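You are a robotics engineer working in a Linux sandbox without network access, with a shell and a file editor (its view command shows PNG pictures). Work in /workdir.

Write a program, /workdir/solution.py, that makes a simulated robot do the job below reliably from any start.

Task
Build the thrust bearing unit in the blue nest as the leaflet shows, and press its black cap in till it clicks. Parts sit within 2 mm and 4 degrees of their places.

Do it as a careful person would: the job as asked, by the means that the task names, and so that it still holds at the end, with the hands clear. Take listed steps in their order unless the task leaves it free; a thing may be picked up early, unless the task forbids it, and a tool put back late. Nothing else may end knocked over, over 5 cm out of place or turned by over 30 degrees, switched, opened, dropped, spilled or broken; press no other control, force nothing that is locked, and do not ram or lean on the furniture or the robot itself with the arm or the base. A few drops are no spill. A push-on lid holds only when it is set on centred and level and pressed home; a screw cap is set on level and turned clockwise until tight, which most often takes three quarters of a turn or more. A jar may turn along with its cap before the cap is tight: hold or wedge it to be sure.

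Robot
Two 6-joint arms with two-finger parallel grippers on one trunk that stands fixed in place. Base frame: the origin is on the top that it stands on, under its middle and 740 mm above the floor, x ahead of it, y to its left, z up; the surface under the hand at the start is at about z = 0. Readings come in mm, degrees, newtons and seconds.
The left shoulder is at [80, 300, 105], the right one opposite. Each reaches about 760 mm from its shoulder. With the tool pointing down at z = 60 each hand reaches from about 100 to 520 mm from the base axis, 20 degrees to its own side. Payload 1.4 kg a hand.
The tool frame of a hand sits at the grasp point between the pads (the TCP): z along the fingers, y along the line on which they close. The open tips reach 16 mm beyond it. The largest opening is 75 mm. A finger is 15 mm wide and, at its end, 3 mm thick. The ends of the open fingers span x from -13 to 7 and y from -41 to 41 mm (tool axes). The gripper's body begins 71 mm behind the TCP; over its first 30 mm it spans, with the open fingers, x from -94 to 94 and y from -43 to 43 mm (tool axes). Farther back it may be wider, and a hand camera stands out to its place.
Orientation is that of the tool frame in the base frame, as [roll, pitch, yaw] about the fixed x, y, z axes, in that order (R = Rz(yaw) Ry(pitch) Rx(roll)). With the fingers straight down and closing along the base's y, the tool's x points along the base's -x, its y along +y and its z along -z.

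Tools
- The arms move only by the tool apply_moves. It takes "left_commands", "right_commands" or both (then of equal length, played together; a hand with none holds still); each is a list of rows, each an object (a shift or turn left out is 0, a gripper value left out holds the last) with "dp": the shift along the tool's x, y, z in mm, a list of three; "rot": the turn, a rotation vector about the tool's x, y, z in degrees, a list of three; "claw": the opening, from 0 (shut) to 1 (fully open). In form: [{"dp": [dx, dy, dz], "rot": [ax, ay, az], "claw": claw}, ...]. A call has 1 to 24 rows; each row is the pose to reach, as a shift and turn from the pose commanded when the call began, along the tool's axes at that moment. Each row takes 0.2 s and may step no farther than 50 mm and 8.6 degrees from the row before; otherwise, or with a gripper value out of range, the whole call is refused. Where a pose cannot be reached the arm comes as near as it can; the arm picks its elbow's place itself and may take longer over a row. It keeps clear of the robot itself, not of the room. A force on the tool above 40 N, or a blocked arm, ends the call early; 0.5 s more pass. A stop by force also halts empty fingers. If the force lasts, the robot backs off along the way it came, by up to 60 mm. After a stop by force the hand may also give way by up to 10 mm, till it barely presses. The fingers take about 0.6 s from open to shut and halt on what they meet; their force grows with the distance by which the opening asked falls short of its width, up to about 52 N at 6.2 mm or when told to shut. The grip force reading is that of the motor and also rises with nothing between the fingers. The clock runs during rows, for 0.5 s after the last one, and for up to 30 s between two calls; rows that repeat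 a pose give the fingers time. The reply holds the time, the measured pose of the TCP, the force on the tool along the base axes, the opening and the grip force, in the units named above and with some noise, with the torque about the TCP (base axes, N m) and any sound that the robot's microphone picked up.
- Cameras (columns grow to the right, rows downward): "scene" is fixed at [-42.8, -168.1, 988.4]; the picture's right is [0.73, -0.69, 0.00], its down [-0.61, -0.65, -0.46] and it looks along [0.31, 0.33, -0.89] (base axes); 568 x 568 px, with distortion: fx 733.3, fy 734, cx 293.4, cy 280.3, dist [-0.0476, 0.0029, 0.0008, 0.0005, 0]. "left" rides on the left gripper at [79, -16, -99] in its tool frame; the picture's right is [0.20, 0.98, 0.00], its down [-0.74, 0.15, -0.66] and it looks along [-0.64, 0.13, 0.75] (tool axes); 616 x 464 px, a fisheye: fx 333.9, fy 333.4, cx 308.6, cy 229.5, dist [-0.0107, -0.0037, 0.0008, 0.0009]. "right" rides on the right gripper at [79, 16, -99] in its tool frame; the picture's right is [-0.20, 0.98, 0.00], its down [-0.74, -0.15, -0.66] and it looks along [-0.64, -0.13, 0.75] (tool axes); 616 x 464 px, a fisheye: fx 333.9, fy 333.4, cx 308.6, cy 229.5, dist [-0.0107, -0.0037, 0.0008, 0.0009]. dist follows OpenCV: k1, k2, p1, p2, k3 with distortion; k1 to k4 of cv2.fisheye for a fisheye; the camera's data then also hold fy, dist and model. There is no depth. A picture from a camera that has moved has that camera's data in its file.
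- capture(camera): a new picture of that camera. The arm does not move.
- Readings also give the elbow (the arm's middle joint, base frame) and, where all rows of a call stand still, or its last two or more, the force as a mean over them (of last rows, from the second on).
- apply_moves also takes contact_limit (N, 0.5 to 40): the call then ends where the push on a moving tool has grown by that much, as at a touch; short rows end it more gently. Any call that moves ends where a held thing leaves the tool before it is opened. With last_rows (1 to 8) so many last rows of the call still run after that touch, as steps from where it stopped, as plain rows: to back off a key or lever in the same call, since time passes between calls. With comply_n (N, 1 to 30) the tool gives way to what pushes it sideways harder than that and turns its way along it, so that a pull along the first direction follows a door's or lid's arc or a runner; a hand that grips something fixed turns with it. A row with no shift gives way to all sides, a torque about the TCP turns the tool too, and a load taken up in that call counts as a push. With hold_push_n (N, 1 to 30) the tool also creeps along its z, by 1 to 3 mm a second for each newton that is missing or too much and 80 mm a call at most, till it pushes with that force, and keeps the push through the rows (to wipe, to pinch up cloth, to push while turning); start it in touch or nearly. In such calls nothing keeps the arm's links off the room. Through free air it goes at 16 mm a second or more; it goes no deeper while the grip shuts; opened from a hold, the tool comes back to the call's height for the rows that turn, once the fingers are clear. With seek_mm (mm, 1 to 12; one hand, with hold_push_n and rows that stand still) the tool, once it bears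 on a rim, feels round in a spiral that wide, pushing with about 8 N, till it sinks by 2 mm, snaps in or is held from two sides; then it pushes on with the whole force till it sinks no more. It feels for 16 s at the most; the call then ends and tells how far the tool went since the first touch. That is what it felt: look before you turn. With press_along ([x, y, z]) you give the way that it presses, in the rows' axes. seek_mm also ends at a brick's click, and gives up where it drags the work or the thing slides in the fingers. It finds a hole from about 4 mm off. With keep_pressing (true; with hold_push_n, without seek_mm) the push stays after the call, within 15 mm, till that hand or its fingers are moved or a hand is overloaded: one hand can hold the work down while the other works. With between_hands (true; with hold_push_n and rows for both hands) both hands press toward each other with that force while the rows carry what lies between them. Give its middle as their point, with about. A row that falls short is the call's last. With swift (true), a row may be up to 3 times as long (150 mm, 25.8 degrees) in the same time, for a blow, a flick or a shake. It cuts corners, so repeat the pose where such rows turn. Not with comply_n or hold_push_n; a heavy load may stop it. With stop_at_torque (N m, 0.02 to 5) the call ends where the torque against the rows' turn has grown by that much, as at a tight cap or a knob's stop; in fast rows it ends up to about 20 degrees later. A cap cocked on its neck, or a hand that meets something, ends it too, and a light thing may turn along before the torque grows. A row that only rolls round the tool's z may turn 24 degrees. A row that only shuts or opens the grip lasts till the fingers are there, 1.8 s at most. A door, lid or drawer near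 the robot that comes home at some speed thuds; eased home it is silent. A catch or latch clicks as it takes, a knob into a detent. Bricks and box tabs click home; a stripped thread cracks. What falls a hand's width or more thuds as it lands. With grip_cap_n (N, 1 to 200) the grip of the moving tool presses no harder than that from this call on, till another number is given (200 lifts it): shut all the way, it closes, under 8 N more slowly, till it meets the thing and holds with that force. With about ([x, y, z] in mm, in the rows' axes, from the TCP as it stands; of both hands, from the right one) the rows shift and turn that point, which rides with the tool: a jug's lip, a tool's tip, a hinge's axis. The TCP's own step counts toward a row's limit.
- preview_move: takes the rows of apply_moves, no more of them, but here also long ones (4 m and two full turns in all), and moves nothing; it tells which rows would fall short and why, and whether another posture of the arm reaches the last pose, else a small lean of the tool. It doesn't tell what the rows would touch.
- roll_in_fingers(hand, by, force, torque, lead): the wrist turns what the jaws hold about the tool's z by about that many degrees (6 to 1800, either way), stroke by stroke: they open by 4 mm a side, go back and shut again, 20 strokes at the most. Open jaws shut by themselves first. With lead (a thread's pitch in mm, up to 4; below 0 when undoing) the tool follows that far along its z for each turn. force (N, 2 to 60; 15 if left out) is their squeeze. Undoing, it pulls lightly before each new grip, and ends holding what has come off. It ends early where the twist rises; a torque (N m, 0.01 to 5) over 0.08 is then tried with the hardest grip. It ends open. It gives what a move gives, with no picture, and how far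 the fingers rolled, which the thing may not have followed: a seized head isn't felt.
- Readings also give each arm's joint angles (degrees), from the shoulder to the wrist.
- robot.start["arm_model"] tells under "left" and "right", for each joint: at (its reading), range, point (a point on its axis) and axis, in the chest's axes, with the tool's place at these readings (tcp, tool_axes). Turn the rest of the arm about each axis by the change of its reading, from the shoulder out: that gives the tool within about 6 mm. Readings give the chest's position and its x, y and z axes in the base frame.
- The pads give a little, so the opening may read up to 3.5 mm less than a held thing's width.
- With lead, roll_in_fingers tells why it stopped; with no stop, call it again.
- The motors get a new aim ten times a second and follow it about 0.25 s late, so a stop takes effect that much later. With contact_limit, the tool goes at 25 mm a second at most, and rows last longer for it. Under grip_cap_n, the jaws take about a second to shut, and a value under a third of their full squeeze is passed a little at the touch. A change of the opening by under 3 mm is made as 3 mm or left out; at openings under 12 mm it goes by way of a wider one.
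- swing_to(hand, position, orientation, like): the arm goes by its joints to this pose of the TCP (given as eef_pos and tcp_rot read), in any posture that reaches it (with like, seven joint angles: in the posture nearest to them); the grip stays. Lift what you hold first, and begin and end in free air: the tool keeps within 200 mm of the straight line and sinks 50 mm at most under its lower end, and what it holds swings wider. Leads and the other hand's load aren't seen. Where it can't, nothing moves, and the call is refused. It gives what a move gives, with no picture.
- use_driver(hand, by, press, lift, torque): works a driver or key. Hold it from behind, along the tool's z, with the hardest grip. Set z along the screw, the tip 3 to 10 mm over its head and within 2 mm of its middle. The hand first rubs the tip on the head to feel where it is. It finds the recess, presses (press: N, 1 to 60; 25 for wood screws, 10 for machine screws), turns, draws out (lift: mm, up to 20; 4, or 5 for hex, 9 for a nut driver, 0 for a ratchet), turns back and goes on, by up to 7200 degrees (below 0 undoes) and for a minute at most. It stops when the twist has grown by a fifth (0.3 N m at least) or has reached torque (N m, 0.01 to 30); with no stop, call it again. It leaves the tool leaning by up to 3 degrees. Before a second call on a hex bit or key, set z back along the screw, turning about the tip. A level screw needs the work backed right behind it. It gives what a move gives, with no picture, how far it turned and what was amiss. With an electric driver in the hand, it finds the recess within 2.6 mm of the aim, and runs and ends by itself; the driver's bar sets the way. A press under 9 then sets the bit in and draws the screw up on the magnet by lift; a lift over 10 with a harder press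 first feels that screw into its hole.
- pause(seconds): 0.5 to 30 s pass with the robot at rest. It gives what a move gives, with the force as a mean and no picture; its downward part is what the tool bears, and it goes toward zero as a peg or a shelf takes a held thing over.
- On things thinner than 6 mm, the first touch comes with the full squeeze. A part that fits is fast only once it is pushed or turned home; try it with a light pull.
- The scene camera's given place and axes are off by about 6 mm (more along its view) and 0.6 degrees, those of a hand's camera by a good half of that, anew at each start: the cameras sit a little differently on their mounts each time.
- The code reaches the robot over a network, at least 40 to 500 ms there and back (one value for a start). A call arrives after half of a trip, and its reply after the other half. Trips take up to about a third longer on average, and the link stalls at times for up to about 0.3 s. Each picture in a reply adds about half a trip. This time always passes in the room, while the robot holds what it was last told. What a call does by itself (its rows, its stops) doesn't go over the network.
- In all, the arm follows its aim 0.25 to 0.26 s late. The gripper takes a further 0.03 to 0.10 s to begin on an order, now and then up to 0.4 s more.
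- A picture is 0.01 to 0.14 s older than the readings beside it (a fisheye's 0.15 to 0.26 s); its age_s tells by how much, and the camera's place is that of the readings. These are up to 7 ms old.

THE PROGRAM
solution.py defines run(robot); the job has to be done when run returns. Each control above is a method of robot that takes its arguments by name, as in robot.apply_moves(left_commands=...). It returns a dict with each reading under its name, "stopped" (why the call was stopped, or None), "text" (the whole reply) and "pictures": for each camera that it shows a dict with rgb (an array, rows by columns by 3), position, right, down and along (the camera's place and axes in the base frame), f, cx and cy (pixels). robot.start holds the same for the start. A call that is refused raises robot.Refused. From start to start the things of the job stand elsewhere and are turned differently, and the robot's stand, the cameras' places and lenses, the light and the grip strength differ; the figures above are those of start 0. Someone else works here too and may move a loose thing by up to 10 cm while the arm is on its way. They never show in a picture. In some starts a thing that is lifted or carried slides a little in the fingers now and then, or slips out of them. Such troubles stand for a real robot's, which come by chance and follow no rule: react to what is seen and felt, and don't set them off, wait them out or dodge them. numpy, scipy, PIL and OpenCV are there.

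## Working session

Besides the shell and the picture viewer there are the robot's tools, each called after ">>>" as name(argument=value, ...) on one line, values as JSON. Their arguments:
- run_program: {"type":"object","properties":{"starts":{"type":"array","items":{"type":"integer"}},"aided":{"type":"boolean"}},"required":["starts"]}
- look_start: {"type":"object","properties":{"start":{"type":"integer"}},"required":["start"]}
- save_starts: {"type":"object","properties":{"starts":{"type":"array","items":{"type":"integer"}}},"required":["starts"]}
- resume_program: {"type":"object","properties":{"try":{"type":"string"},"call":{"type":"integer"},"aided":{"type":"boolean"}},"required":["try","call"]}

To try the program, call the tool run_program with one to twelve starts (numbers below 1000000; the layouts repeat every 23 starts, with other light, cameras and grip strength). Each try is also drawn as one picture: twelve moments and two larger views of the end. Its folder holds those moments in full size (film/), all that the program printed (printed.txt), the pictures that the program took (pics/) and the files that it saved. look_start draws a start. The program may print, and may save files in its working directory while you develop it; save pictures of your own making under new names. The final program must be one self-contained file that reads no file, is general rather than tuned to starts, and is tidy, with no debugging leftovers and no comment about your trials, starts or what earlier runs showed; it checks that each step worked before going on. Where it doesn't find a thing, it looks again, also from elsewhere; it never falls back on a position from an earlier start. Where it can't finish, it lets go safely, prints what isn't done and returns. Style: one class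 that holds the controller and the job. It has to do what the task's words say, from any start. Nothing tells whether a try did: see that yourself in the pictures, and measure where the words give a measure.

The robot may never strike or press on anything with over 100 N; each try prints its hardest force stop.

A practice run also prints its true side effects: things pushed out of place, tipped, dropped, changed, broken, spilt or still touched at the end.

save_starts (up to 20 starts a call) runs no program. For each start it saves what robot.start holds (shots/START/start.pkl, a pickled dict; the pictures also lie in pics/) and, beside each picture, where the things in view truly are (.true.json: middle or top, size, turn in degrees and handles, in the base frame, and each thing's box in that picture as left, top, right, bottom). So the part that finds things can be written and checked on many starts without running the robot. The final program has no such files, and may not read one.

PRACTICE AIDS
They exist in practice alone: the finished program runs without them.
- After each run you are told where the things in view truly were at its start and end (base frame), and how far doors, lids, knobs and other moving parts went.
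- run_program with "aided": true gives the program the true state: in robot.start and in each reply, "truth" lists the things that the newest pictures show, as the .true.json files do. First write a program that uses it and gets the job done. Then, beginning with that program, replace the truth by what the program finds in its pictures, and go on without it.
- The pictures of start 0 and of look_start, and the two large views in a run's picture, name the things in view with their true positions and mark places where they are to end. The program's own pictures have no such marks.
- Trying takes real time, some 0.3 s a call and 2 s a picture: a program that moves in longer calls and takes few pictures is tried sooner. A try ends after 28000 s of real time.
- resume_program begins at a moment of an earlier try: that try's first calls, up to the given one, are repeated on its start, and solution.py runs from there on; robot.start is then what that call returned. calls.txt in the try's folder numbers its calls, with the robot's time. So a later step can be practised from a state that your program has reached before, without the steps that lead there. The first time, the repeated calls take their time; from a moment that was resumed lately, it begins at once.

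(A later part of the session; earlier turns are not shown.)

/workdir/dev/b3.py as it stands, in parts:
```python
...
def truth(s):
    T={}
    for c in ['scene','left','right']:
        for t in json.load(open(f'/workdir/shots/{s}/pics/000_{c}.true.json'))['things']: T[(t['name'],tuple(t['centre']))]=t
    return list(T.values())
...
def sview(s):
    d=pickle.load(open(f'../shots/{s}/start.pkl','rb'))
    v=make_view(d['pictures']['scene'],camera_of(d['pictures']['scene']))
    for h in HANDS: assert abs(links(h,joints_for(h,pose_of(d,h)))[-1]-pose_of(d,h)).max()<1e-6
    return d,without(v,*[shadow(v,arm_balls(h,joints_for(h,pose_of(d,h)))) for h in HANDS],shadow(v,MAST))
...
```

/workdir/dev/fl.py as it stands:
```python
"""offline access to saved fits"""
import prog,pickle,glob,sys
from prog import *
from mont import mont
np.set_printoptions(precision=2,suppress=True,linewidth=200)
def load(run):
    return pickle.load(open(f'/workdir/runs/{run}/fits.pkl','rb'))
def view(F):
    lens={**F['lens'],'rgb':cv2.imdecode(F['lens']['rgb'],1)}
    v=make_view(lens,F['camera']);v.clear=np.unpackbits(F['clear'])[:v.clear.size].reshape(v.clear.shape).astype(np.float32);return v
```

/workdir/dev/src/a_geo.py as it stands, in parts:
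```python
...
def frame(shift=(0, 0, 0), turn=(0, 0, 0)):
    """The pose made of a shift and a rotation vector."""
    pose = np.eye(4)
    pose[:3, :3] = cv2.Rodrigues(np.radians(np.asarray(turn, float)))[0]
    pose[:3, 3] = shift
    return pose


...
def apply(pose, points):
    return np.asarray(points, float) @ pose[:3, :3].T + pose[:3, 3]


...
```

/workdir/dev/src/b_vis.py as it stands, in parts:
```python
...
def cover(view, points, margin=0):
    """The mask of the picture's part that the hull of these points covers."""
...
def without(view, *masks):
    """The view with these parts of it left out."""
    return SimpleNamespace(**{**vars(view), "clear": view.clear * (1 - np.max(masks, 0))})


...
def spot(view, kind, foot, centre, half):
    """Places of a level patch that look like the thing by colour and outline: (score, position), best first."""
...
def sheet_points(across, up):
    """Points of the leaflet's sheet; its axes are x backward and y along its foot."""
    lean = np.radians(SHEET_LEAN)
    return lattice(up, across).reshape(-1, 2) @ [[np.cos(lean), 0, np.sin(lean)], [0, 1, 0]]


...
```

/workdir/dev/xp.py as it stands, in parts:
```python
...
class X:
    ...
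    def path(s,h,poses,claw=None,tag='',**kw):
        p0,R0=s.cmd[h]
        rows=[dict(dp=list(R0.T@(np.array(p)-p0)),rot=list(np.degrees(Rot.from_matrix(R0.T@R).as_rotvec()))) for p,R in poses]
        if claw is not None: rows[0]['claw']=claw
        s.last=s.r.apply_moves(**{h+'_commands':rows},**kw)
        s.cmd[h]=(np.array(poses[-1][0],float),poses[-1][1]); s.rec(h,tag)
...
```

```bash
cd /workdir/dev; head -c 29000 src/d_job.py
```

```text
WIDE = 75.0
JOINT_LAG = np.array([0.5, 1.3, 1.0, 1.2, 1.1, 0.8])
JOINT_SAG = np.array([0, 0.25, 0.15, 0, 0, 0])
ARM_STIFFNESS = 1400.0  # N mm a degree, of shoulder and elbow
PAD = np.array([2.5, 0, 13.5])
RINGS = ("washer", "cage")
SEATS = (6.0, 14.0, 18.5, 24.5, 18.0)
MOUTH = {"cup": 13.0, "washer": 33.0, "cage": 32.0, "cap": 29.0}
GRIP_HEIGHT = {"cup": 18.0, "washer": 2.2, "cage": 3.0, "cap": 25.0}
GRIP_WIDTH = {"cup": 60.0, "washer": 50.0, "cage": 49.0, "cap": 32.0}
HOVER = 60.0


def stance(hand, pose, twist=0):
    """A round thing's pose, turned about its axis so that x points away from the arm."""
    x, y, _ = pose[:3, :3].T @ ((pose[:3, 3] - ARM_FOOT[hand]) * (1, 1, 0))
    return pose @ frame(turn=(0, 0, np.degrees(np.arctan2(y, x)) + twist))


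def grasp(kind, lean):
    """The tool's pose in a part's axes, the fingertips leaning away from the arm."""
    return frame((0, 0, GRIP_HEIGHT[kind]), (0, 180 - lean, 0)) @ frame(-PAD)


def entry(kind, dip):
    """A part's pose as it enters the unit: a dipped edge goes in first, and starts a little inside."""
    return frame((0.1 * dip, 0, MOUTH[kind]), (0, -dip, 0))


def raised(pose, height):
    return frame((0, 0, height)) @ pose


def between(start, goal, step, turn_step):
    """Evenly spaced poses on the straight way from start to goal, without start."""
    shift, turn = goal[:3, 3] - start[:3, 3], turn_of(inv(start) @ goal)
    count = int(max(norm(shift) / step, norm(turn) / turn_step)) + 1
    return [frame(shift * k / count) @ start @ frame(turn=turn * k / count) for k in range(1, count + 1)]


def outward(hand, pose):
    return (pose[:3, 3] - ARM_FOOT[hand]) * (1, 1, 0)


def way(hand, start, goal, step, turn_step):
    """The straight way, bent out where it would pass close to the arm's own foot."""
    least = min(norm(outward(hand, start)), norm(outward(hand, goal)), 260)
    return [frame(outward(hand, pose) * max(least / norm(outward(hand, pose)) - 1, 0)) @ pose
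            for pose in between(start, goal, step, turn_step)]


class BearingJob:
    """Drives the two arms and builds the unit."""

    def __init__(self, robot):
        self.robot = robot
        self.reading = robot.start
        self.arms = {hand: SimpleNamespace(
            command=self.tool(hand), opening=WIDE, lag=np.tile(JOINT_LAG, (3, 1)), stick=np.tile(JOINT_LAG, (3, 1)),
            given_mount=inv(self.tool(hand)) @ camera_of(robot.start["pictures"][hand]),
            mount=None, finger_pictures=[], nest=None, home=None) for hand in HANDS}
        self.leaflet = self.nest = None
        self.first_views, self.things = [], []
        self.done = 0

    # Moving

    def tool(self, hand):
        return pose_of(self.reading, hand)

    def joints(self, hand):
        return joints_for(hand, self.tool(hand))

    def send(self, hand, joint_rows, **options):
        """Plays rows of joint angles."""
        arm, poses = self.arms[hand], []
        for joints in joint_rows:
            poses += between(poses[-1] if poses else arm.command, links(hand, joints - JOINT_SAG)[-1], 49, 8.4)
        for first in range(0, len(poses), 24):
            moves = inv(arm.command) @ poses[first:first + 24]
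            rows = [{"dp": move[:3, 3].tolist(), "rot": turn_of(move).tolist(), "claw": arm.opening / WIDE}
                    for move in moves]
            self.reading = self.robot.apply_moves(**{hand + "_commands": rows}, **options)
            arm.command = arm.command @ moves[-1]
            if self.reading["stopped"]:
                arm.command = self.tool(hand)
                raise RuntimeError(self.reading["stopped"])

    def relax(self, hand):
        """Sets the command afresh to where the arm is."""
        command = links(hand, self.joints(hand) - JOINT_SAG)[-1]
        self.reading = self.robot.swing_to(
            hand=hand, position=command[:3, 3].tolist(),
            orientation=Rotation.from_matrix(command[:3, :3]).as_euler("xyz", degrees=True).tolist())
        self.arms[hand].command = command

    def glide(self, hand, goal, step=30.0):
        """Moves to a pose, leading each joint by as much as its friction holds it back."""
        arm, start = self.arms[hand], self.tool(hand)
        path = np.array([joints_for(hand, pose) for pose in [start] + way(hand, start, goal, step, 5)])
        steps = np.diff(path, axis=0)
        ways = (np.sign(steps) * (abs(steps) * len(steps) > 0.15)).astype(int)
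        rows = list(path[1:] + ways * arm.lag[ways, range(6)])
        self.send(hand, rows + [rows[-1]] * 3 + [path[-1]])
        short = (path[-1] - self.joints(hand)) * ways[-1]
        arm.lag[ways[-1], range(6)] += 0.5 * short.clip(-0.4, 0.4) * (abs(steps[-1]) > 0.3)

    def travel(self, hand, goal):
        """Goes to a pose in free air."""
        self.glide(hand, goal)
        self.relax(hand)
        if norm((self.tool(hand) - goal)[:3, 3]) > 25:
            raise RuntimeError(f"the {hand} hand fell short of where it was sent")

    def levers(self, hand):
        """How the fingertips move for one degree of each joint."""
        joints, tip = self.joints(hand), apply(self.tool(hand), PAD)
        return np.array([apply(links(hand, joints + step)[-1], PAD) - tip for step in np.eye(6)])

    def miss(self, hand, goal):
        return apply(goal, PAD) - apply(self.tool(hand), PAD)

    def settle(self, hand, goal, near=0.3, near_height=0.7):
        """Brings the fingertips to where they are in a pose, by short nudges of shoulder and wrist."""
        arm, used = self.arms[hand], [1, 3, 4]
        for _ in range(10):
            miss, levers = self.miss(hand, goal), self.levers(hand)[used]
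            if norm(miss) > 12:
                raise RuntimeError(f"the {hand} hand is held off its place")
            if norm(miss[:2]) < near and abs(miss[2]) < near_height:
                return
            wanted = np.linalg.solve(levers.T, miss)
            if abs(wanted[0] * levers[0, 2]) < 0.9 * near_height:
                wanted = np.r_[0, np.linalg.solve(levers[1:, :2].T, miss[:2])]
            ways = (np.sign(wanted) * (abs(wanted) * norm(levers, axis=1) > 0.6 * near)).astype(int)
            push, aim = self.joints(hand), self.joints(hand)
            push[used] += ways * (arm.stick[ways, used] + abs(wanted) / 0.75)
            aim[used] += wanted
            self.send(hand, [push, push, push, aim])
            short = (aim - self.joints(hand))[used] * ways
            arm.stick[ways, used] += 0.7 * short.clip(-0.2, 0.2)

    def sink(self, hand, depth):
        """Lowers the hand by the shoulder alone, so that it rests lightly on what it meets."""
        lag, joints = self.arms[hand].lag[1, 1], self.joints(hand)
        leads = np.linspace(0.7 * lag, lag + depth / abs(self.levers(hand)[1, 2]), 10)
        self.send(hand, [joints + (0, lead, 0, 0, 0, 0) for lead in [*leads, leads[-1], leads[-1]]])

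    def push(self, hand, force):
        """Presses straight down with about this force, then lets up."""
        joints = self.joints(hand)
        lead = np.degrees(-self.levers(hand)[:, 2]) * force / ARM_STIFFNESS * (0, 1, 1, 0, 0, 0)
        self.send(hand, [joints + lead * min(k / 8, 1) for k in range(1, 12)])
        self.send(hand, [self.joints(hand) + lead * share for share in (0.6, 0.3, 0, 0)])

    def jaws(self, hand, opening):
        self.arms[hand].opening = min(opening, WIDE)
        self.send(hand, [self.joints(hand)] * 5)

    def rise(self, hand):
        """Lets go, and lifts the open hand above everything on the bench."""
        if self.arms[hand].opening == 0:
            self.jaws(hand, self.reading[hand + "_grip_width"] + 8)
        if self.tool(hand)[2, 3] < 75:
            self.glide(hand, raised(self.tool(hand), 85 - self.tool(hand)[2, 3]), 8)
        if self.arms[hand].opening < WIDE:
            self.jaws(hand, WIDE)

    def park(self):
        for hand, arm in self.arms.items():
            if norm(self.miss(hand, arm.home)) > 25:
                self.rise(hand)
                self.travel(hand, arm.home)

    # Planning

    def is_free(self, hand, poses):
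        """Whether the joints have room to spare at these poses, and the arm is clear of the leaflet."""
        for pose in poses:
            joints = joints_for(hand, pose)
            if (joints < JOINT_RANGE[:, 0] + 7).any() or (joints > JOINT_RANGE[:, 1] - 7).any() or joints[2] < 28:
                return False
            balls = arm_balls(hand, joints)
            x, y, z = apply(inv(self.leaflet), balls[:, :3]).T
            lean = np.radians(SHEET_LEAN)
            gaps = [z * np.cos(lean) - x * np.sin(lean), abs(y) - SHEET_HALF, z - SHEET_LENGTH * np.sin(lean), x - 200]
            if (np.max(gaps, 0) < balls[:, 3]).any():
                return False
        return True

    def is_reached(self, hand, stops):
        """Whether the robot can go by way of these poses, also some mm off, without meeting itself."""
        poses = []
        for stop in stops:
            above = raised(stop, HOVER)
            route = way(hand, poses[-1] if poses else self.tool(hand), above, 60, 30)
            poses += [route[len(route) // 2], above, *[frame(shift) @ stop for shift in circle(12, -5, 6)], above]
            if not self.is_free(hand, route):
                return False
        rows = [{"dp": move[:3, 3].tolist(), "rot": turn_of(move).tolist()} for move in inv(self.arms[hand].command) @ poses]
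        return "fall short" not in self.robot.preview_move(**{hand + "_commands": rows})["text"]

    def nest_for(self, hand):
        return stance(hand, self.nest if self.arms[hand].nest is None else self.arms[hand].nest)

    def crowding(self, kind, part, tool):
        """How far the open fingertips and the camera would come into the room of other things."""
        half = min(GRIP_WIDTH[kind] + 20, WIDE) / 2
        points = apply(tool, [(0, half, 16), (0, -half, 16), (100, 0, -85), (115, 0, -105)])
        return sum(max(55 - norm((point - thing)[:2]), 0) for point in points for thing in self.things
                   if point[2] < 45 and norm((thing - part[:3, 3])[:2]) > 45)

    def choose(self, kind, part, hands):
        """The easiest grasp of a part; its dip is None where it can't go on to the nest as it is held."""
        options, reached = [], {}
        for hand, lean in product(hands, range(-20, 53, 4)):
            dips = [dip for dip in ((12, -12) if kind in RINGS else (2,)) if -10 < lean + dip < 32]
            for twist, dip in product((0, 30, -30, 60, -60, 90, -90), [*dips, None]):
                tool = stance(hand, part, twist) @ grasp(kind, lean)
                cost = (0.3 * abs(lean) + 0.2 * abs(twist) + 0.02 * norm(outward(hand, part))
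                        + self.crowding(kind, part, tool) + (200 if dip is None else abs(lean + dip - 8)))
                options.append(SimpleNamespace(hand=hand, lean=lean, twist=twist, dip=dip, tool=tool, cost=cost))
        for plan in sorted(options, key=lambda option: option.cost):
            stops = [plan.tool]
            if plan.dip is not None:
                stops.insert(0, self.nest_for(plan.hand) @ entry(kind, plan.dip) @ grasp(kind, plan.lean))
            for stop in stops:
                if stop.tobytes() not in reached:
                    reached[stop.tobytes()] = self.can_work(plan.hand, stop)
                if not reached[stop.tobytes()]:
                    break
            else:
                return plan
        raise RuntimeError(f"the {kind} is out of reach")

    def can_work(self, hand, tool):
        return self.is_free(hand, [tool, raised(tool, HOVER)]) and self.is_reached(hand, [tool])

    # Looking

    def look(self, hand):
        """A view from a hand's camera; pictures of the open fingers tell how the camera sits."""
        arm = self.arms[hand]
        picture = self.robot.capture(camera=hand)["pictures"][hand]
        if arm.opening == WIDE and len(arm.finger_pictures) < 6:
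            arm.finger_pictures.append(picture["rgb"])
            blend = make_view({**picture, "rgb": np.mean(arm.finger_pictures, 0)}, arm.given_mount)
            arm.mount = inv(fit(blend, "fingers", np.eye(4), (4, 3, 4, 0.4, 0.4, 0.4), 24)[0]) @ arm.given_mount
        return hand_view(picture, self.tool(hand), arm.mount, self.reading[hand + "_grip_width"])

    def overview(self):
        """The scene camera's view, less what the robot hides."""
        picture = self.robot.capture(camera="scene")["pictures"]["scene"]
        view = make_view(picture, camera_of(picture))
        return without(view, shadow(view, np.vstack([MAST] + [arm_balls(hand, self.joints(hand)) for hand in HANDS])))

    def sightings(self, view, kind):
        """Where a view shows such a thing on the bench; the leaflet's drawings don't count."""
        sheet = apply(self.leaflet, sheet_points(np.linspace(-SHEET_HALF, SHEET_HALF, 5), [20, 150, SHEET_LENGTH]))
        found = spot(without(view, cover(view, sheet)), kind, PEG_SHOULDER * (kind in RINGS), (380, 0), (330, 600))
        return [(score, place) for score, place in found
                if self.nest is None or norm((place - self.nest[:3, 3])[:2]) > 50 * bool(self.done)]

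    def measure(self, view, kind, guess, spread, reach=8):
        pose, support = fit(view, kind, guess, spread, reach)
        if support < 0.35:
            raise RuntimeError(f"the {kind} is not where it was expected")
        return pose

    def measure_nest(self, hand, view):
        """Measures the nest, or the cup in it once that is there; gives the axis to build on."""
        arm, to_cup = self.arms[hand], frame((0, 0, SEATS[0]))
        plate = without(view, cover(view, bulk("cup", arm.nest @ to_cup), 8)) if self.done else view
        arm.nest = self.measure(plate, "nest", arm.nest, (3, 3, 2, 0.7, 0.7, 0.7), 12)
        if not self.done:
            return stance(hand, arm.nest)
        return stance(hand, fit(view, "cup", arm.nest @ to_cup, (0.3, 0.3, 0.1, 0.05, 0.05, 0.01), 5)[0] @ inv(to_cup))

    def visit_nest(self, hand):
        """Looks at the nest from above with an empty hand."""
        poses = (self.nest_for(hand) @ entry("cup", 0) @ grasp("cup", lean) for lean in (4, 12, -4, 20, 28, 36))
        pose = next((pose for pose in poses if self.can_work(hand, pose)), None)
        if pose is None:
            raise RuntimeError(f"the nest is out of the {hand} hand's reach")
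        self.travel(hand, raised(pose, HOVER))
        view = self.look(hand)
        if self.arms[hand].nest is None:
            fits = [fit(view, "nest", frame(place, (0, 0, yaw)), (8, 8, 10, 3, 3, 8), 20)
                    for _, place in spot(view, "nest", 0, self.nest[:2, 3], (30, 30))[:1] for yaw in range(0, 180, 15)]
            pose, support = max(fits, key=lambda result: result[1], default=(None, 0))
            if support < 0.5:
                raise RuntimeError("the nest is not where it was expected")
            self.arms[hand].nest = pose
        return view, self.measure_nest(hand, view)

    def locate(self, hand, kind, place):
        """The pose of the part under a hand."""
        view, level = self.look(hand), self.nest_for(hand)
        level[:3, 3] = 0
        fits = [fit(view, kind, frame(found) @ level, (8, 8, 10, 1.5, 1.5, 0.01))
                for foot in {0, PEG_SHOULDER * (kind in RINGS)} for _, found in spot(view, kind, foot, place, (30, 30))[:3]]
        poses = [pose for pose, support in fits if support > 0.5
                 and norm((pose - self.nest_for(hand))[:2, 3]) > 30 * bool(self.done)]
        if not poses:
            raise RuntimeError(f"no {kind} lies where one seemed to be")
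        return min(poses, key=lambda pose: norm(pose[:2, 3] - place[:2]))

    # The job

    def prepare(self):
        """Draws the hands back, and finds the leaflet and the nest."""
        self.first_views = [self.overview(), *map(self.look, HANDS)]
        for hand, arm in self.arms.items():
            arm.home = frame(ARM_FOOT[hand], (0, 0, self.joints(hand)[0])) @ frame((170, 0, 20), (0, 178, 0))
            self.relax(hand)
        self.park()
        view = self.overview()
        self.leaflet = find_leaflet([view, self.first_views[0]])
        found = [sighting for view in [view, *self.first_views] for sighting in self.sightings(view, "nest")]
        if not found:
            raise RuntimeError("the nest was not found")
        self.nest = frame(max(found, key=lambda sighting: sighting[0])[1])

    def search(self, kind):
        self.park()
        views = [self.overview(), *map(self.look, HANDS)]
        self.things = [place for other in set(ORDER) for score, place in self.sightings(views[0], other) if score > 0.7]
        found = [sighting for view in views for sighting in self.sightings(view, kind)]
        found += [(0.6 * score, place) for view in self.first_views for score, place in self.sightings(view, kind)]
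        if not found:
            raise RuntimeError(f"no {kind} was found")
        return max(found, key=lambda sighting: sighting[0])[1]

    def pick(self, kind):
        """Finds a part, grips it and lifts it; gives the plan, and the part's pose in the tool's axes."""
        place = self.search(kind)
        plan = self.choose(kind, frame(place), HANDS)
        hand = plan.hand
        if plan.dip is not None and self.arms[hand].nest is None:
            self.visit_nest(hand)
        self.travel(hand, raised(plan.tool, HOVER))
        part = self.locate(hand, kind, place)
        plan = self.choose(kind, part, [hand])
        self.arms[hand].opening = min(GRIP_WIDTH[kind] + 20, WIDE)

        def aim():
            return stance(hand, part, plan.twist) @ grasp(kind, plan.lean)

        for height in (45, 20, 0):
            self.glide(hand, raised(aim(), height), 8)
            part = self.measure(self.look(hand), kind, part, (2, 2, 2, 1, 1, 0.01), 12)
        for _ in range(3):
            self.settle(hand, aim(), 0.6, 0.6)
            part = self.measure(self.look(hand), kind, part, (1, 1, 1, 1, 1, 0.01))
            if abs(self.miss(hand, aim())[2]) < 0.9 and norm(self.miss(hand, aim())) < 2:
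                break
        self.jaws(hand, 0)
        if abs(self.reading[hand + "_grip_width"] + 1.5 - GRIP_WIDTH[kind]) > 4:
            raise RuntimeError(f"the fingers missed the {kind}")
        held = inv(grasp(kind, plan.lean))
        self.glide(hand, frame(10 * part[:3, 2]) @ self.tool(hand), 3)
        self.glide(hand, raised(aim(), HOVER - 10), 15)
        return plan, self.in_hand(hand, self.look(hand), kind, held)

    def in_hand(self, hand, view, kind, held):
        return inv(self.tool(hand)) @ self.measure(view, kind, self.tool(hand) @ held, (2, 0.3, 2, 1, 4, 0.01), 14)

    def insert(self, kind, plan, held):
        """Carries a part to the nest, lines it up by the camera and lowers it in."""
        hand = plan.hand
        axis = self.nest_for(hand)

        def aim(gap):
            joints = joints_for(hand, axis @ entry(kind, plan.dip) @ inv(held))
            return links(hand, joints - (0, np.degrees(gap / norm(outward(hand, axis))), 0, 0, 0, 0))[-1]

        gap = 8 if kind in RINGS else 5
        self.travel(hand, raised(aim(0), 35))
        for step in range(8):
            view = self.look(hand)
            held = self.in_hand(hand, view, kind, held)
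            axis = self.measure_nest(hand, without(view, cover(view, bulk(kind, self.tool(hand) @ held), 3)))
            miss = self.miss(hand, aim(gap))
            if norm(miss[:2]) < 0.5 + 0.05 * step and abs(miss[2]) < 2:
                break
            if norm(miss) > 8:
                self.glide(hand, aim(gap), 5)
            else:
                self.settle(hand, aim(gap), 0.3, 1.5)
        depth = 0 if kind in RINGS else MOUTH[kind] - SEATS[self.done]
        self.note("before", axis, hand, held, kind)
        self.sink(hand, gap + depth + 3)
        self.note("down", axis, hand, held, kind)
        self.rise(hand)

    def note(self, *a):
        pass

    def is_seated(self, hand, kind):
        view, axis = self.visit_nest(hand)
        seat = axis @ frame((0, 0, SEATS[self.done]))
        if kind in RINGS:
            view = without(view, 1 - cover(view, apply(axis, circle(25, MOUTH["washer"])), -3))
        pose, support = fit(view, kind, seat, (0.4, 0.4, 1 + 2 * (kind == "cap"), 1, 1, 0.01), 8)
        return True

    def press_cap(self, hand):
        view, axis = self.visit_nest(hand)
        lean = next(lean for lean in (10, 16, 4, 22, 28) if self.can_work(hand, axis @ frame((0, 0, 10)) @ grasp("cap", lean)))
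        self.jaws(hand, 0)
        goal = axis @ frame((0, 0, 62), (0, 180 - lean, 0)) @ frame((-4, 0, -16))
        self.glide(hand, goal, 8)
        self.settle(hand, goal, 1, 2)
        self.sink(hand, 12)
        for force in (10, 15, 20, 25, 30, 35):
            print("PRESS", force, apply(inv(axis) @ self.tool(hand), (6, 0, 16)))
            self.push(hand, force)

    def build(self):
        self.prepare()
        for kind in ORDER:
            for _ in range(3):
                try:
                    plan, held = self.pick(kind)
                    self.insert(kind, plan, held)
                    if self.is_seated(plan.hand, kind):
                        break
                except RuntimeError as trouble:
                    print("TROUBLE", trouble)
            else:
                return
            self.done += 1
        self.press_cap(plan.hand)
        self.park()


def run(robot):
    BearingJob(robot).build()
```

View /workdir/start0/pics/000_scene.png

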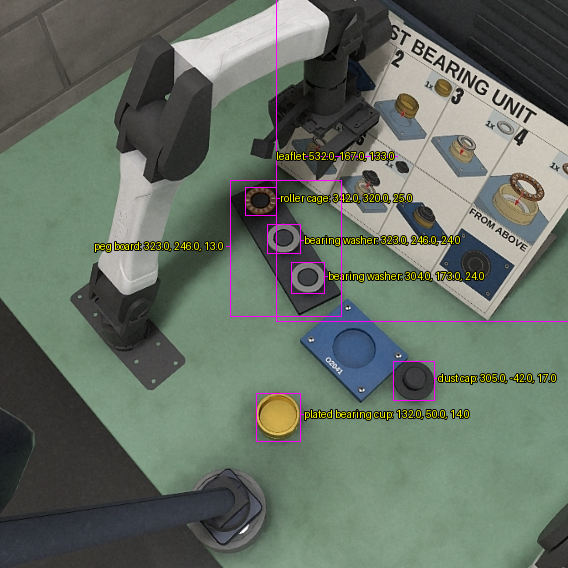

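```bash
cd /workdir; ls; ls runs | tail -20; ls shots | wc -l; ls shots/0 shots/0/pics; cat shots/0/pics/*scene.true.json | head -c 3000; echo; cat runs/014_start0/printed.txt | head -c 9000
```

```text
dev
pics
runs
shots
solution.py
start0
005_start7
006_start10
006_start33
007_start10
007_start16
008_start10
008_start16
011_start0
011_start13
011_start20
011_start22
011_start23
011_start30
011_start7
011_start8
012_start10
013_start10
014_start0
014_start10
014_start13
80
shots/0:
pics
start.pkl

shots/0/pics:
000_left.json
000_left.png
000_left.true.json
000_right.json
000_right.png
000_right.true.json
000_scene.json
000_scene.png
000_scene.true.json
{"time_s": 0.0, "things": [{"name": "plated bearing cup", "centre": [132.0, 50.0, 14.0], "size": [60.0, 60.0, 27.0], "yaw": 102.0, "tilt": 0, "foot_top_z": [0.0, 27.0], "box": [256, 393, 300, 441]}, {"name": "bearing washer", "centre": [304.0, 173.0, 24.0], "size": [50.0, 50.0, 4.0], "yaw": -104.0, "tilt": 0, "foot_top_z": [22.0, 27.0], "box": [291, 262, 324, 293]}, {"name": "roller cage", "centre": [342.0, 320.0, 25.0], "size": [49.0, 49.0, 6.0], "yaw": -104.0, "tilt": 0, "foot_top_z": [22.0, 28.0], "box": [245, 187, 276, 215]}, {"name": "bearing washer", "centre": [323.0, 246.0, 24.0], "size": [50.0, 50.0, 4.0], "yaw": -104.0, "tilt": 0, "foot_top_z": [22.0, 27.0], "box": [267, 224, 300, 253]}, {"name": "dust cap", "centre": [305.0, -42.0, 17.0], "size": [57.0, 57.0, 33.0], "yaw": -23.0, "tilt": 0, "foot_top_z": [0.0, 33.0], "box": [393, 361, 434, 400]}, {"name": "peg board", "centre": [323.0, 246.0, 13.0], "size": [230.0, 72.0, 26.0], "yaw": -104.0, "tilt": 0, "foot_top_z": [0.0, 26.0], "box": [230, 180, 341, 316]}, {"name": "leaflet", "centre": [532.0, 167.0, 133.0], "size": [420.0, 193.0, 265.0], "yaw": -84.0, "tilt":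 0, "foot_top_z": [0.0, 265.0], "box": [276, -11, 590, 321]}]}
    fit#1 fingers sup 0.99 at [ 2.82 -2.09 -4.76] tilt [-0.06 -0.12] d [ 2.82 -2.09 -4.76] [ 0.12 -0.06 -0.14]
    fit#2 fingers sup 0.99 at [-2.58 -3.12  6.21] tilt [0.03 0.08] d [-2.58 -3.12  6.21] [-0.08  0.03  0.05]
  c6 glide left [229.99 298.14 125.  ] miss [-0.09 -0.74  1.1 ] dq [ 0.01 -0.48  0.03 -0.05  0.43  0.59]
  c8 glide right [ 229.99 -298.23  125.  ] miss [-2.39  0.63  2.  ] dq [ 0.1  -0.8   0.09  0.41 -0.1   0.1 ]
    fit#3 fingers sup 0.99 at [ 2.84 -2.07 -4.79] tilt [-0.04 -0.17] d [ 2.84 -2.07 -4.79] [ 0.17 -0.04 -0.08]
    fit#4 fingers sup 0.99 at [-2.58 -3.12  6.2 ] tilt [0.03 0.07] d [-2.58 -3.12  6.2 ] [-0.07  0.03  0.04]
PLAN c15 cup [140.5  57.5   0. ] left lean 4 twist 0 dip 2 previews 2
  c17 glide left [290.06  54.87 104.64] miss [-1.36  0.63 -0.94] dq [ 0.   -0.61  1.   -0.7   0.2  -0.01]
    fit#5 fingers sup 0.99 at [ 2.87 -2.07 -4.87] tilt [-0.01 -0.24] d [ 2.87 -2.07 -4.87] [ 0.24 -0.01 -0.06]
    fit#6 nest sup 0.49 at [280.77  43.45  -2.23] tilt [-1.1   1.82] d [ 0.27 -1.05 -2.23] [-1.82 -1.1   0.02]
    fit#7 nest sup 0.48 at [280.75  43.51  -2.15] tilt [-1.03  1.85] d [-0.02 -1.02 -2.15] [-2.07 -0.46  2.97]
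    fit#8 nest sup 0.48 at [280.57  43.71  -1.69] tilt [-0.63  1.84] d [-0.33 -0.72 -1.69] [-1.92  0.36 -1.14]
    fit#9 nest sup 0.47 at [280.69  43.53  -2.04] tilt [-0.89  1.93] d [-0.55 -0.82 -2.04] [-1.98  0.77  2.18]
    fit#10 nest sup 0.49 at [280.7   43.52  -2.06] tilt [-0.85  1.98] d [-0.75 -0.66 -2.06] [-1.79  1.19 -6.39]
    fit#11 nest sup 0.52 at [280.64  43.64  -1.86] tilt [-0.84  1.76] d [-0.79 -0.36 -1.86] [-1.2   1.54  5.01]
    fit#12 nest sup 0.72 at [280.74  44.25  -0.69] tilt [-1.86  0.55] d [-0.25 -0.24 -0.69] [-1.86  0.55  0.11]
    fit#13 nest sup 0.71 at [280.41  43.87  -1.15] tilt [-0.18  2.25] d [-0.59  0.25 -1.15] [  0.12   2.26 -14.63]
    fit#14 nest sup 0.52 at [280.57  43.71  -1.69] tilt [-0.59  1.82] d [-0.72  0.34 -1.69] [0.45 1.86 3.18]
    fit#15 nest sup 0.51 at [280.47  43.88  -1.33] tilt [-0.55  1.58] d [-0.42  0.46 -1.33] [ 0.69  1.53 -3.63]
    fit#16 nest sup 0.50 at [280.46  43.89  -1.29] tilt [-0.49  1.56] d [-0.27  0.55 -1.29] [1.14 1.17 3.45]
    fit#17 nest sup 0.49 at [280.63  43.65  -1.82] tilt [-0.78  1.75] d [-0.34  0.79 -1.82] [1.54 1.15 4.26]
    fit#18 nest sup 0.73 at [280.77  44.24  -0.73] tilt [-1.92  0.59] d [-0.01 -0.02 -0.04] [-0.06  0.04 -0.03]
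  c20 glide left [140.99  56.03  91.64] miss [-0.29  0.07  0.76] dq [ 0.14  0.13 -0.29  0.36  0.3   0.  ]
    fit#19 fingers sup 0.99 at [ 2.86 -2.07 -4.83] tilt [-0.03 -0.23] d [ 2.86 -2.07 -4.83] [ 0.23 -0.03 -0.05]
    fit#20 cup sup 0.71 at [130.16  41.52   0.92] tilt [-0.86  2.31] d [ 0.93 -1.21  0.91] [-1.93 -0.62  0.  ]
PLAN c24 cup [130.16  41.52   0.92] left lean 4 twist 0 dip 2 previews 2
  c25 glide left [130.09  41.3   77.59] miss [-0.69  0.6  -0.59] dq [-0.02  0.01  0.14  0.01  0.12 -0.06]
    fit#21 fingers sup 0.99 at [ 2.85 -2.07 -4.8 ] tilt [-0.04 -0.21] d [ 2.85 -2.07 -4.8 ] [ 0.21 -0.04 -0.05]
    fit#22 cup sup 0.70 at [129.25  41.02   1.35] tilt [-0.77  2.39] d [-0.2  -1.01  0.43] [-0.12 -0.    0.  ]
  c27 glide left [129.23  40.85  53.03] miss [-0.03  0.25 -0.93] dq [ 0.1   0.2   0.02 -0.    0.11 -0.14]
    fit#23 fingers sup 0.99 at [ 2.85 -2.07 -4.79] tilt [-0.04 -0.2 ] d [ 2.85 -2.07 -4.79] [ 0.2  -0.04 -0.05]
    fit#24 cup sup 0.68 at [128.89  41.6    1.59] tilt [-0.67  1.59] d [-0.66  0.09  0.27] [0.44 0.68 0.  ]
  c29 glide left [128.92  40.98  33.27] miss [-0.22  0.22 -0.67] dq [ 0.07  0.28 -0.13  0.16  0.12 -0.13]
    fit#25 cup sup 0.64 at [129.24  42.03   1.83] tilt [0.02 2.17] d [-0.09  0.55  0.25] [-0.9   0.01  0.  ]
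  c36 settle 6 calls miss [0.35 0.07 0.1 ] rot [-1.09  0.59 -0.01]
    fit#26 cup sup 0.65 at [129.02  42.15   1.89] tilt [0.11 2.29] d [-0.23 -0.09  0.06] [-0.14 -0.03 -0.  ]
  c38 jaws (0,) 59.5 52.0 moved [-0.22 -0.37 -0.08]
  c39 glide left [129.52  41.7   43.69] miss [ 0.18 -0.3  -4.69] dq [ 0.02  0.78  0.28 -0.66  0.    0.02]
  c40 glide left [129.49  41.91  83.56] miss [ 0.91  0.39 -4.56] dq [ 0.11  0.68  0.36 -0.46 -0.07  0.37]
    fit#27 cup sup 0.64 at [129.69  42.87  47.22] tilt [0.77 2.21] d [-0.06 -0.21 -0.11] [-0.7  -0.34 -0.  ]
  HELD cup [-0.06 -0.21 -0.11] [-0.7  -0.34 -0.  ]
  c42 glide left [279.71  43.91  79.05] miss [-0.21  0.49 -1.15] dq [ 0.12  0.35 -0.17  0.28  0.2   0.03]
    fit#28 cup sup 0.67 at [279.85  44.9   46.17] tilt [-2.31  2.5 ] d [-0.13 -0.22  0.16] [-0.77 -0.17 -0.  ]
  HELD cup [-0.19 -0.43  0.05] [-1.47 -0.51 -0.  ]
    fit#29 nest sup 0.76 at [279.7   43.39   1.44] tilt [-1.06  1.45] d [-0.88  1.    2.19] [ 0.86  0.87 -0.19]
  c45 glide left [279.84  42.77  50.78] miss [ 0.16  1.33 -1.88] dq [ 0.07  0.03  0.41 -0.31 -0.14  0.16]
    fit#30 cup sup 0.68 at [280.45  44.13  17.47] tilt [-2.81  3.37] d [-0.18 -0.03  0.22] [-0.07  0.12 -0.  ]
  HELD cup [-0.37 -0.46  0.27] [-1.54 -0.39 -0.  ]
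    fit#31 nest sup 0.92 at [279.31  43.81   1.89] tilt [-0.04  1.39] d [0.41 0.38 0.47] [ 1.02 -0.05 -0.3 ]
  c55 settle 9 calls miss [-0.09 -0.08 -0.44] rot [-0.44 -1.05 -0.05]
    fit#32 cup sup 0.65 at [280.48  42.8   19.32] tilt [-2.87  4.08] d [-0.05  0.02  0.15] [-0.03  0.01 -0.  ]
  HELD cup [-0.42 -0.43  0.42] [-1.57 -0.37 -0.  ]
    fit#33 nest sup 0.91 at [279.62  44.45   2.08] tilt [0.13 1.08] d [ 0.63 -0.3   0.21] [ 0.18 -0.32  0.22]
  c59 settle 3 calls miss [-0.22 -0.1  -0.69] rot [-0.79 -1.3   0.23]
    fit#34 cup sup 0.65 at [280.84  43.34  19.09] tilt [-3.15  3.57] d [-0.02  0.02 -0.03] [ 0.06  0.11 -0.  ]
  HELD cup [-0.44 -0.42  0.39] [-1.51 -0.26 -0.  ]
    fit#35 nest sup 0.90 at [278.92  43.92   2.2 ] tilt [0.31 0.75] d [-0.53  0.69  0.11] [ 0.18 -0.32 -0.14]
  c70 settle 10 calls miss [ 0.31  0.3  -1.24] rot [-0.33 -1.64 -0.12]
    fit#36 cup sup 0.68 at [280.77  42.77  18.58] tilt [-2.86  4.17] d [ 0.17 -0.03 -0.13] [-0.13 -0.17 -0.  ]
  HELD cup [-0.27 -0.45  0.26] [-1.64 -0.43 -0.  ]
    fit#37 nest sup 0.90 at [279.79  44.4    1.93] tilt [0.37 0.83] d [ 0.49 -0.87 -0.26] [0.06 0.07 0.18]
REL c71 cup before [ 1.99 -0.56  3.63] [ 0.27 -4.65 -0.08] [-0.1, -0.1, -2.4]
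REL c72 cup down [-0.21 -0.28 -7.96] [ 0.37 -2.85 -0.05] [-0.7, 1.6, 1.3]
  c73 jaws (67.5,) 67.5 0.1 moved [-0.16 -0.05 -0.69]
  c74 glide left [279.5  44.   85. ] miss [ 0.1 -0.5  0.7] dq [-0.05  0.17 -0.39  0.31  0.01  0.05]
  c75 jaws (75.0,) 75.0 0.1 moved [0.02 0.28 0.  ]
  c77 glide left [281.09  43.87 106.57] miss [ 0.61 -0.67  4.43] dq [-0.15 -0.5  -0.4   0.18 -0.31  0.  ]
    fit#38 nest sup 0.55 at [279.97  43.98   1.48] tilt [0.29 1.25] d [-0.42 -0.19 -0.45] [-0.08  0.43 -0.15]
    fit#39 cup sup 0.69 at [279.51  44.12   6.58] tilt [-0.63  1.61] d [-0.34 -0.35 -0.9 ] [ 0.46 -0.87 -0.  ]
  c80 glide left [229.99 298.14 125.  ] miss [-0.79  0.96  1.5 ] dq [-0.11 -1.01  0.28 -0.16 -0.39  0.17]
    fit#40 fingers sup 0.99 at [-2.58 -3.12  6.19] tilt [0.03 0.07] d [-2.58 -3.12  6.19] [-0.07  0.03  0.04]
PLAN c87 washer [314.5 179.   22. ] left lean -4 twist -30 dip 12 previews 3
  c88 glide left [316.45 176.17  97.49] miss [-1.75  0.83  0.51] dq [-0.02 -0.32  0.31  0.14  0.04  0.05]
    fit#41 washer sup 0.88 at [323.33 243.49  19.94] tilt [-0.56  0.94] d [-2.56 -6.73 19.86] [ 0.85 -0.32 -0.  ]
    fit#42 washer sup 0.83 at [304.63 169.37  19.21] tilt [0.26 1.1 ] d [-8.56  1.46 19.36] [ 0.12  0.09 -0.  ]
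    fit#43 washer sup 0.88 at [323.28 243.48  20.08] tilt [-0.45  0.98] d [-0.26  1.26 -1.89] [ 0.74 -0.27  0.  ]
    fit#44 washer sup 0.83 at [304.59 169.41  19.36] tilt [0.36 1.  ] d [ 1.83  0.55 -2.65] [ 0.11  0.23 -0.  ]
PLAN c92 washer [304.59 169.41  19.36] left lean -4 twist 0 dip 12 previews 2
  c93 glide left [307.72 168.07  79.86] miss [ 0.28 -0.47  1.24] dq [-0.02 -0.17 -0.12  0.05  0.05 -0.08]
    fit#45 washer sup 0.78 at [304.   169.49  20.48] tilt [0.67 1.08] d [-0.43 -0.42  1.11] [-0.28  0.14 -0.  ]
  c95 glide left [307.21 168.16  55.96] miss [ 0.39 -0.06  1.14] dq [-0.08  0.12 -0.4   0.4  -0.17 -0.01]
    fit#46 washer sup 0.74 at [303.36 170.21  21.27] tilt [0.63 1.27] d [-0.96 -0.04  0.8 ] [-0.1  -0.17 -0.  ]
  c97 glide left [306.56 168.94  36.76] miss [0.34 0.56 0.64] dq [ 0.13 -0.   -0.14  0.18 -0.02 -0.04]
    fit#47 washer sup 0.74 at [302.89 170.18  21.12] tilt [0.17 1.54] d [-0.28 -0.38 -0.16] [ 0.18 -0.5  -0.  ]
  c101 settle 3 calls miss [ 0.48 -0.19  0.5 ] rot [ 0.28  0.57 -0.32]
    fit#48 washer sup 0.71 at [302.95 170.44  20.94] tilt [0.21 1.64] d [-0.16  0.22 -0.17] [-0.1  -0.05 -0.  ]
  c103 jaws (0,) 48.0 52.4 moved [-0.35  0.19 -0.03]
  c104 glide left [307.04 169.09  47.1 ] miss [ 0.16 -0.99 -1.9 ] dq [-0.14  0.52 -0.17 -0.06  0.01 -0.14]
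  c105 glide left [306.04 169.27  86.46] miss [ 0.86 -0.47 -1.66] dq [-0.    0.54 -0.23 -0.01  0.04  0.13]
    fit#49 washer sup 0.68 at [303.54 170.12  68.05] tilt [-0.43  1.69] d [-0.23  0.04 -1.25] [ 0.31 -0.88  0.  ]
  HELD washer [-0.23  0.04 -1.25] [ 0.31 -0.88  0.  ]
  c107 glide left [281.29  43.91  86.62] miss [ 0.01 -1.51 -1.62] dq [-0.1   0
```

```bash
cd /workdir/dev; cat > lay.py <<'E'
import json,glob,os,numpy as np,pickle
L={}
for d in glob.glob('/workdir/shots/*'):
    s=int(os.path.basename(d))
    for f in glob.glob(d+'/pics/*.true.json'):
        for t in json.load(open(f))['things']:
            l=L.setdefault(s%23,[])
            if not any(u['name']==t['name'] and np.linalg.norm(np.subtract(u['centre'],t['centre']))<30 for u in l): l.append(t)
pickle.dump(L,open('lay.pkl','wb'))
if __name__=='__main__':
  for k in sorted(L):
    print(k,' '.join(f"{t['name'].split()[-1]}({t['centre'][0]:.0f},{t['centre'][1]:.0f}"+(f",y{t['yaw']:.0f}" if t['name'] in('leaflet','peg board') else '')+")" for t in sorted(L[k],key=lambda t:t['name']) if 'washer' not in t['name']))
E
python3 lay.py; ls; cat /workdir/runs/014_start0/calls.txt | tail -5
```

```text
0 cap(305,-42) leaflet(532,167,y-85) board(323,246,y-104) cup(132,50) cage(342,320)
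1 cap(66,-94) leaflet(508,-8,y-122) board(448,310,y-148) cup(312,81) cage(512,350)
2 cap(526,-468) leaflet(586,-88,y-51) board(242,-56,y-63) cup(253,-271) cage(207,12)
3 cap(357,-276) leaflet(516,112,y-92) board(230,348,y-67) cup(351,-96) cage(201,418)
4 cap(339,120) leaflet(525,-3,y-136) board(495,259,y-150) cup(151,-27) cage(560,298)
5 cap(572,-323) leaflet(517,4,y-55) board(207,-11,y-24) cup(399,-179) cage(137,20)
6 cap(283,-259) leaflet(582,45,y-70) board(295,250,y-69) cup(353,-63) cage(268,321)
7 cap(288,-188) leaflet(597,-121,y-106) board(179,129,y-117) cup(181,-77) cage(213,196)
8 cap(384,-50) leaflet(567,96,y-92) board(351,213,y-69) cup(211,-171) cage(324,284)
9 cap(119,-26) leaflet(479,-19,y-138) board(509,391,y-165) cup(394,142) cage(582,410)
10 cap(332,-177) leaflet(588,-10,y-88) board(331,205,y-62) cup(206,-210) cage(295,272)
11 cap(634,-337) leaflet(413,10,y-47) board(165,-93,y-58) cup(451,-334) cage(125,-29)
12 cap(235,-217) leaflet(513,141,y-89) board(300,298,y-76) cup(317,-47) cage(282,372)
13 cap(187,-117) leaflet(564,28,y-90) board(379,220,y-85) cup(368,-195) cage(372,296)
14 cap(273,-255) leaflet(522,-18,y-101) board(298,277,y-95) cup(319,-48) cage(304,353)
15 cap(267,-339) leaflet(558,84,y-108) board(213,199,y-113) cup(300,-132) cage(244,269)
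16 cap(283,-222) leaflet(594,50,y-87) board(390,255,y-88) cup(239,-87) cage(387,331)
17 cap(584,-296) leaflet(541,17,y-54) board(213,-86,y-34) cup(411,-177) cage(150,-44)
18 cap(697,-159) leaflet(597,281,y-11) board(287,-116,y-7) cup(403,89) cage(211,-107)
19 cap(171,92) leaflet(562,130,y-139) board(518,408,y-154) cup(219,196) cage(586,441)
20 cap(380,-175) leaflet(591,2,y-95) board(357,234,y-100) cup(112,29) cage(369,309)
21 cap(308,-321) leaflet(525,-30,y-85) board(279,241,y-91) cup(120,33) cage(280,317)
22 cap(220,-149) leaflet(547,66,y-78) board(288,241,y-66) cup(174,-56) cage(257,311)
__pycache__
a1.py
a10.py
a2.py
a3.py
a4.py
a5.py
a6.py
a7.py
a8.py
a9.py
apex.pkl
b1.py
b2.py
b3.py
b4.py
b5.py
c1.py
dbg.py
e1.py
e2.py
ef.py
fl.py
kin.py
lay.pkl
lay.py
m0.png
m1.png
m2.png
m3.png
mk.sh
mont.py
prog.py
src
v.png
vis.py
xp.py
zoom.py
411 521.8 s apply_moves
412 523.6 s apply_moves
413 525.3 s apply_moves
414 529.2 s apply_moves
415 530.0 s swing_to
```

```bash
cd /workdir/dev; cat b5.py; echo ------; cat b3.py; echo -----; cat c1.py; cat mont.py
```

```text
from b3 import *
NAME={'cup':'cup','washer':'washer','cage':'cage','cap':'cap'}
st={}
for s in S:
    d,v=sview(s)
    hv=[hand_view(d['pictures'][h],pose_of(d,h),inv(pose_of(d,h))@camera_of(d['pictures'][h]),75) for h in HANDS]
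    Lf=find_leaflet(v);T=truth(s)
    th=[t for t in T if t['name']=='leaflet'][0]
    Lt=frame(th['centre'][:2]+[0],(0,0,th['yaw']+90))@frame((-95,0,0))
    e=inv(Lt)@Lf
    if abs(e[0,3])>20 or abs(e[1,3])>30 or abs(turn_of(e)[2])>4: print('leaf',s,e[:2,3],turn_of(e)[2].round(1))
    if len(sys.argv)>1: continue
    v=without(v,cover(v,apply(Lf,sheet_points([-210,210],[15,300]))))
    for k in EDGES:
        c=spot(v,k,22 if k in('washer','cage') else 0,(350,0),500)
        tr=[np.array(t['centre'][:2]) for t in T if k in t['name']]
        if k=='nest': st.setdefault(k,[[],[]])[0].append((round(float(c[0][0]),2) if c else 0,s));st[k][1].append((round(float(c[1][0]),2) if len(c)>1 else 0,s));continue
        for t in tr: st.setdefault(k,[[],[]])[0].append((round(float(max([a for a,p in c if norm(p[:2]-t)<35]+[0])),2),s))
        st[k][1].append(max([(round(float(a),2),s,*map(int,p[:2])) for a,p in c if all(norm(p[:2]-t)>35 for t in tr)]+[(0,s)]))
for k in st: print(k,'true',sorted(st[k][0])[:30],np.median([a[0] for a in st[k][0]]),'\n  false',sorted(st[k][1])[::-1][:16])
------
from prog import *
import pickle,glob,sys,time,json
from mont import mont
np.set_printoptions(precision=2,suppress=True,linewidth=200)
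def truth(s):
    T={}
    for c in ['scene','left','right']:
        for t in json.load(open(f'/workdir/shots/{s}/pics/000_{c}.true.json'))['things']: T[(t['name'],tuple(t['centre']))]=t
    return list(T.values())
S=sorted(int(f.split('/')[-1]) for f in glob.glob('../shots/*'))
def sview(s):
    d=pickle.load(open(f'../shots/{s}/start.pkl','rb'))
    v=make_view(d['pictures']['scene'],camera_of(d['pictures']['scene']))
    for h in HANDS: assert abs(links(h,joints_for(h,pose_of(d,h)))[-1]-pose_of(d,h)).max()<1e-6
    return d,without(v,*[shadow(v,arm_balls(h,joints_for(h,pose_of(d,h)))) for h in HANDS],shadow(v,MAST))
if __name__=='__main__':
  ims=[]
  for s in S:
    d,v=sview(s);t=time.time()
    Lf=find_leaflet(v);t=time.time()-t
    th=[t for t in truth(s) if t['name']=='leaflet'][0]
    Lt=frame(th['centre'][:2]+[0],(0,0,th['yaw']+90))@frame((-95,0,0))
    e=inv(Lt)@Lf;print(s,e[:2,3],turn_of(e)[2].round(1),round(t,2),end=' | ')
    if s<23:
        im=(v.lens['rgb'][...,::-1]*(1-(1-v.clear[...,None])*[.5,.5,0])).astype(np.uint8).copy()
        cv2.polylines(im,[project(v,apply(Lf,sheet_points([-210,210],[0,300])))[[0,1,3,2]].astype(np.int32)],True,(0,255,255),2);ims.append(im)
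  mont(ims,6,'v.png',.58,list(range(23)))
-----
from fl import *
ims=[]
for run in ['014_start10','014_start13','014_start0']:
    Fs=load(run);k=0
    for F in Fs:
        if F['spread'][0]==.4:
            axis=F['guess']@frame((0,0,-SEATS[k]));v=view(F);v.clear[:]=1;out=[]
            for j,kind in enumerate(ORDER):
                w=without(v, 1 - cover(v, apply(axis, circle(25,33)), -3)) if kind in RINGS else v
                g=axis@frame((0,0,SEATS[j]));p,s=fit(w,kind,g,(.4,.4,1,1,1,.01),8);d=inv(g)@p
                out.append(f'{kind[:3]} {s:.2f} z{d[2,3]:.1f} xy{norm(d[:2,3]):.1f} t{norm(turn_of(d)):.1f}')
            px=project(v,apply(axis,circle(20,SEATS[k]+(8 if k==0 else BODIES[ORDER[k]][0][3]))))[None]
            ok=sample(cover(v, apply(axis, circle(25,33)), -3),px)[0]>.9
            print(k,*out,np.median(sample(v.tone,px)[0][ok],0),sep=' | ')
            c=project(v,apply(axis,(0,0,25)));ims.append(cv2.resize(cv2.getRectSubPix(v.lens['rgb'][...,::-1].copy(),(180,180),tuple(c)),(380,380),interpolation=cv2.INTER_CUBIC));k+=1
mont(ims,5,'v.png')
import sys,cv2,numpy as np
def mont(ims,cols,out,scale=1,labels=None):
    ims=[cv2.imread(i) if isinstance(i,str) else i.copy() for i in ims]
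    ims=[cv2.resize(i,None,fx=scale,fy=scale,interpolation=cv2.INTER_CUBIC if scale>1 else cv2.INTER_AREA) for i in ims]
    h=max(i.shape[0] for i in ims);w=max(i.shape[1] for i in ims)
    rows=(len(ims)+cols-1)//cols
    M=np.zeros((rows*h,cols*w,3),np.uint8)
    for k,i in enumerate(ims):
        if labels: cv2.putText(i,str(labels[k]),(3,16),0,0.55,(0,255,255),2)
        M[k//cols*h:k//cols*h+i.shape[0],k%cols*w:k%cols*w+i.shape[1]]=i
    cv2.imwrite(out,M)
if __name__=='__main__':
    mont(sys.argv[4:],int(sys.argv[2]),sys.argv[1],float(sys.argv[3]),[a.split('/')[-1][:-4] for a in sys.argv[4:]])
```

```bash
cd /workdir/dev; cat > n1.py <<'E'
from b3 import *
N={}
for s in S:
    d,v=sview(s)
    th=[t for t in truth(s) if t['name']=='leaflet'][0]
    Lt=frame(th['centre'][:2]+[0],(0,0,th['yaw']+90))@frame((-95,0,0))
    v=without(v,cover(v,apply(Lt,sheet_points([-210,210],[15,300]))))
    c=spot(v,'nest',0,(380,0),(330,600))
    N.setdefault(s%23,[]).append((s,[(round(float(a),2),*map(int,p[:2])) for a,p in c[:2]]))
for k in sorted(N): print(k,N[k])
pickle.dump(N,open('nests.pkl','wb'))
E
python3 n1.py; python3 mont.py v.png 6 0.55 $(for i in $(seq 0 22); do echo ../shots/$i/pics/000_scene.png; done)
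```

```text
0 [(0, [(0.84, 289, 56)]), (23, [(0.83, 283, 60)]), (46, [(0.78, 283, 45)])]
1 [(1, [(0.77, 277, 158)]), (24, [(0.84, 259, 150)]), (47, [(0.84, 260, 152)]), (70, [(0.67, 269, 161)]), (93, [(0.76, 268, 159)])]
2 [(2, [(0.81, 322, -223)]), (25, [(0.86, 349, -232)]), (48, [(0.61, 341, -227)]), (71, [(0.66, 347, -218)]), (94, [(0.83, 338, -226)])]
3 [(3, [(0.82, 280, 95)]), (26, [(0.82, 271, 102)]), (49, [(0.79, 274, 95)]), (72, [(0.8, 283, 101)])]
4 [(4, [(0.81, 295, 167)]), (27, [(0.63, 286, 170)]), (50, [(0.82, 257, 143)]), (73, [(0.83, 251, 146)]), (96, [(0.83, 260, 167)])]
5 [(5, [(0.78, 275, -155)]), (28, [(0.78, 278, -169)]), (51, [(0.78, 283, -149)]), (74, [(0.54, 284, -145)]), (97, [(0.81, 271, -149)])]
6 [(6, [(0.6, 274, 47)]), (29, [(0.79, 289, 47)]), (52, [(0.8, 280, 56)])]
7 [(7, [(0.77, 275, -116)]), (30, [(0.76, 280, -106)]), (53, [(0.76, 278, -106)])]
8 [(8, [(0.81, 283, 99)]), (31, [(0.81, 278, 108)]), (54, [(0.78, 280, 113)])]
9 [(9, [(0.81, 341, 216)]), (32, [(0.83, 356, 239)]), (55, [(0.77, 335, 216)]), (78, [(0.81, 359, 233)]), (101, [(0.79, 350, 228)])]
10 [(10, [(0.76, 278, 5)]), (33, [(0.82, 280, 3)]), (56, [(0.82, 269, 5)])]
11 [(11, [(0.81, 337, -214)]), (34, [(0.76, 344, -238)]), (57, [(0.8, 320, -232)]), (80, [(0.76, 332, -265)]), (103, [(0.69, 349, -235)])]
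12 [(12, [(0.79, 278, 50)]), (35, [(0.78, 280, 47)]), (58, [(0.77, 293, 60)])]
13 [(13, [(0.82, 277, 3)]), (36, [(0.81, 281, 5)]), (59, [(0.79, 265, -4)])]
14 [(14, [(0.75, 224, 44)]), (37, [(0.81, 236, 51)])]
15 [(15, [(0.8, 277, 3)]), (38, [(0.82, 277, -14)])]
16 [(16, [(0.82, 290, 104)]), (39, [(0.81, 283, 102)])]
17 [(17, [(0.8, 335, -238)]), (40, [(0.82, 338, -229)]), (63, [(0.85, 343, -212)]), (86, [(0.79, 341, -223)])]
18 [(18, [(0.78, 506, -19)]), (41, [(0.8, 496, -14)]), (64, [(0.79, 500, -26)]), (87, [(0.78, 506, -10)]), (110, [(0.8, 502, -26)])]
19 [(19, [(0.81, 346, 246)]), (42, [(0.81, 340, 225)]), (65, [(0.81, 329, 227)]), (88, [(0.82, 332, 221)])]
20 [(20, [(0.79, 283, 5)]), (43, [(0.82, 275, 11)])]
21 [(21, [(0.81, 233, 63)]), (44, [(0.81, 226, 54)])]
22 [(22, [(0.83, 227, 51)]), (45, [(0.79, 241, 56)])]
```

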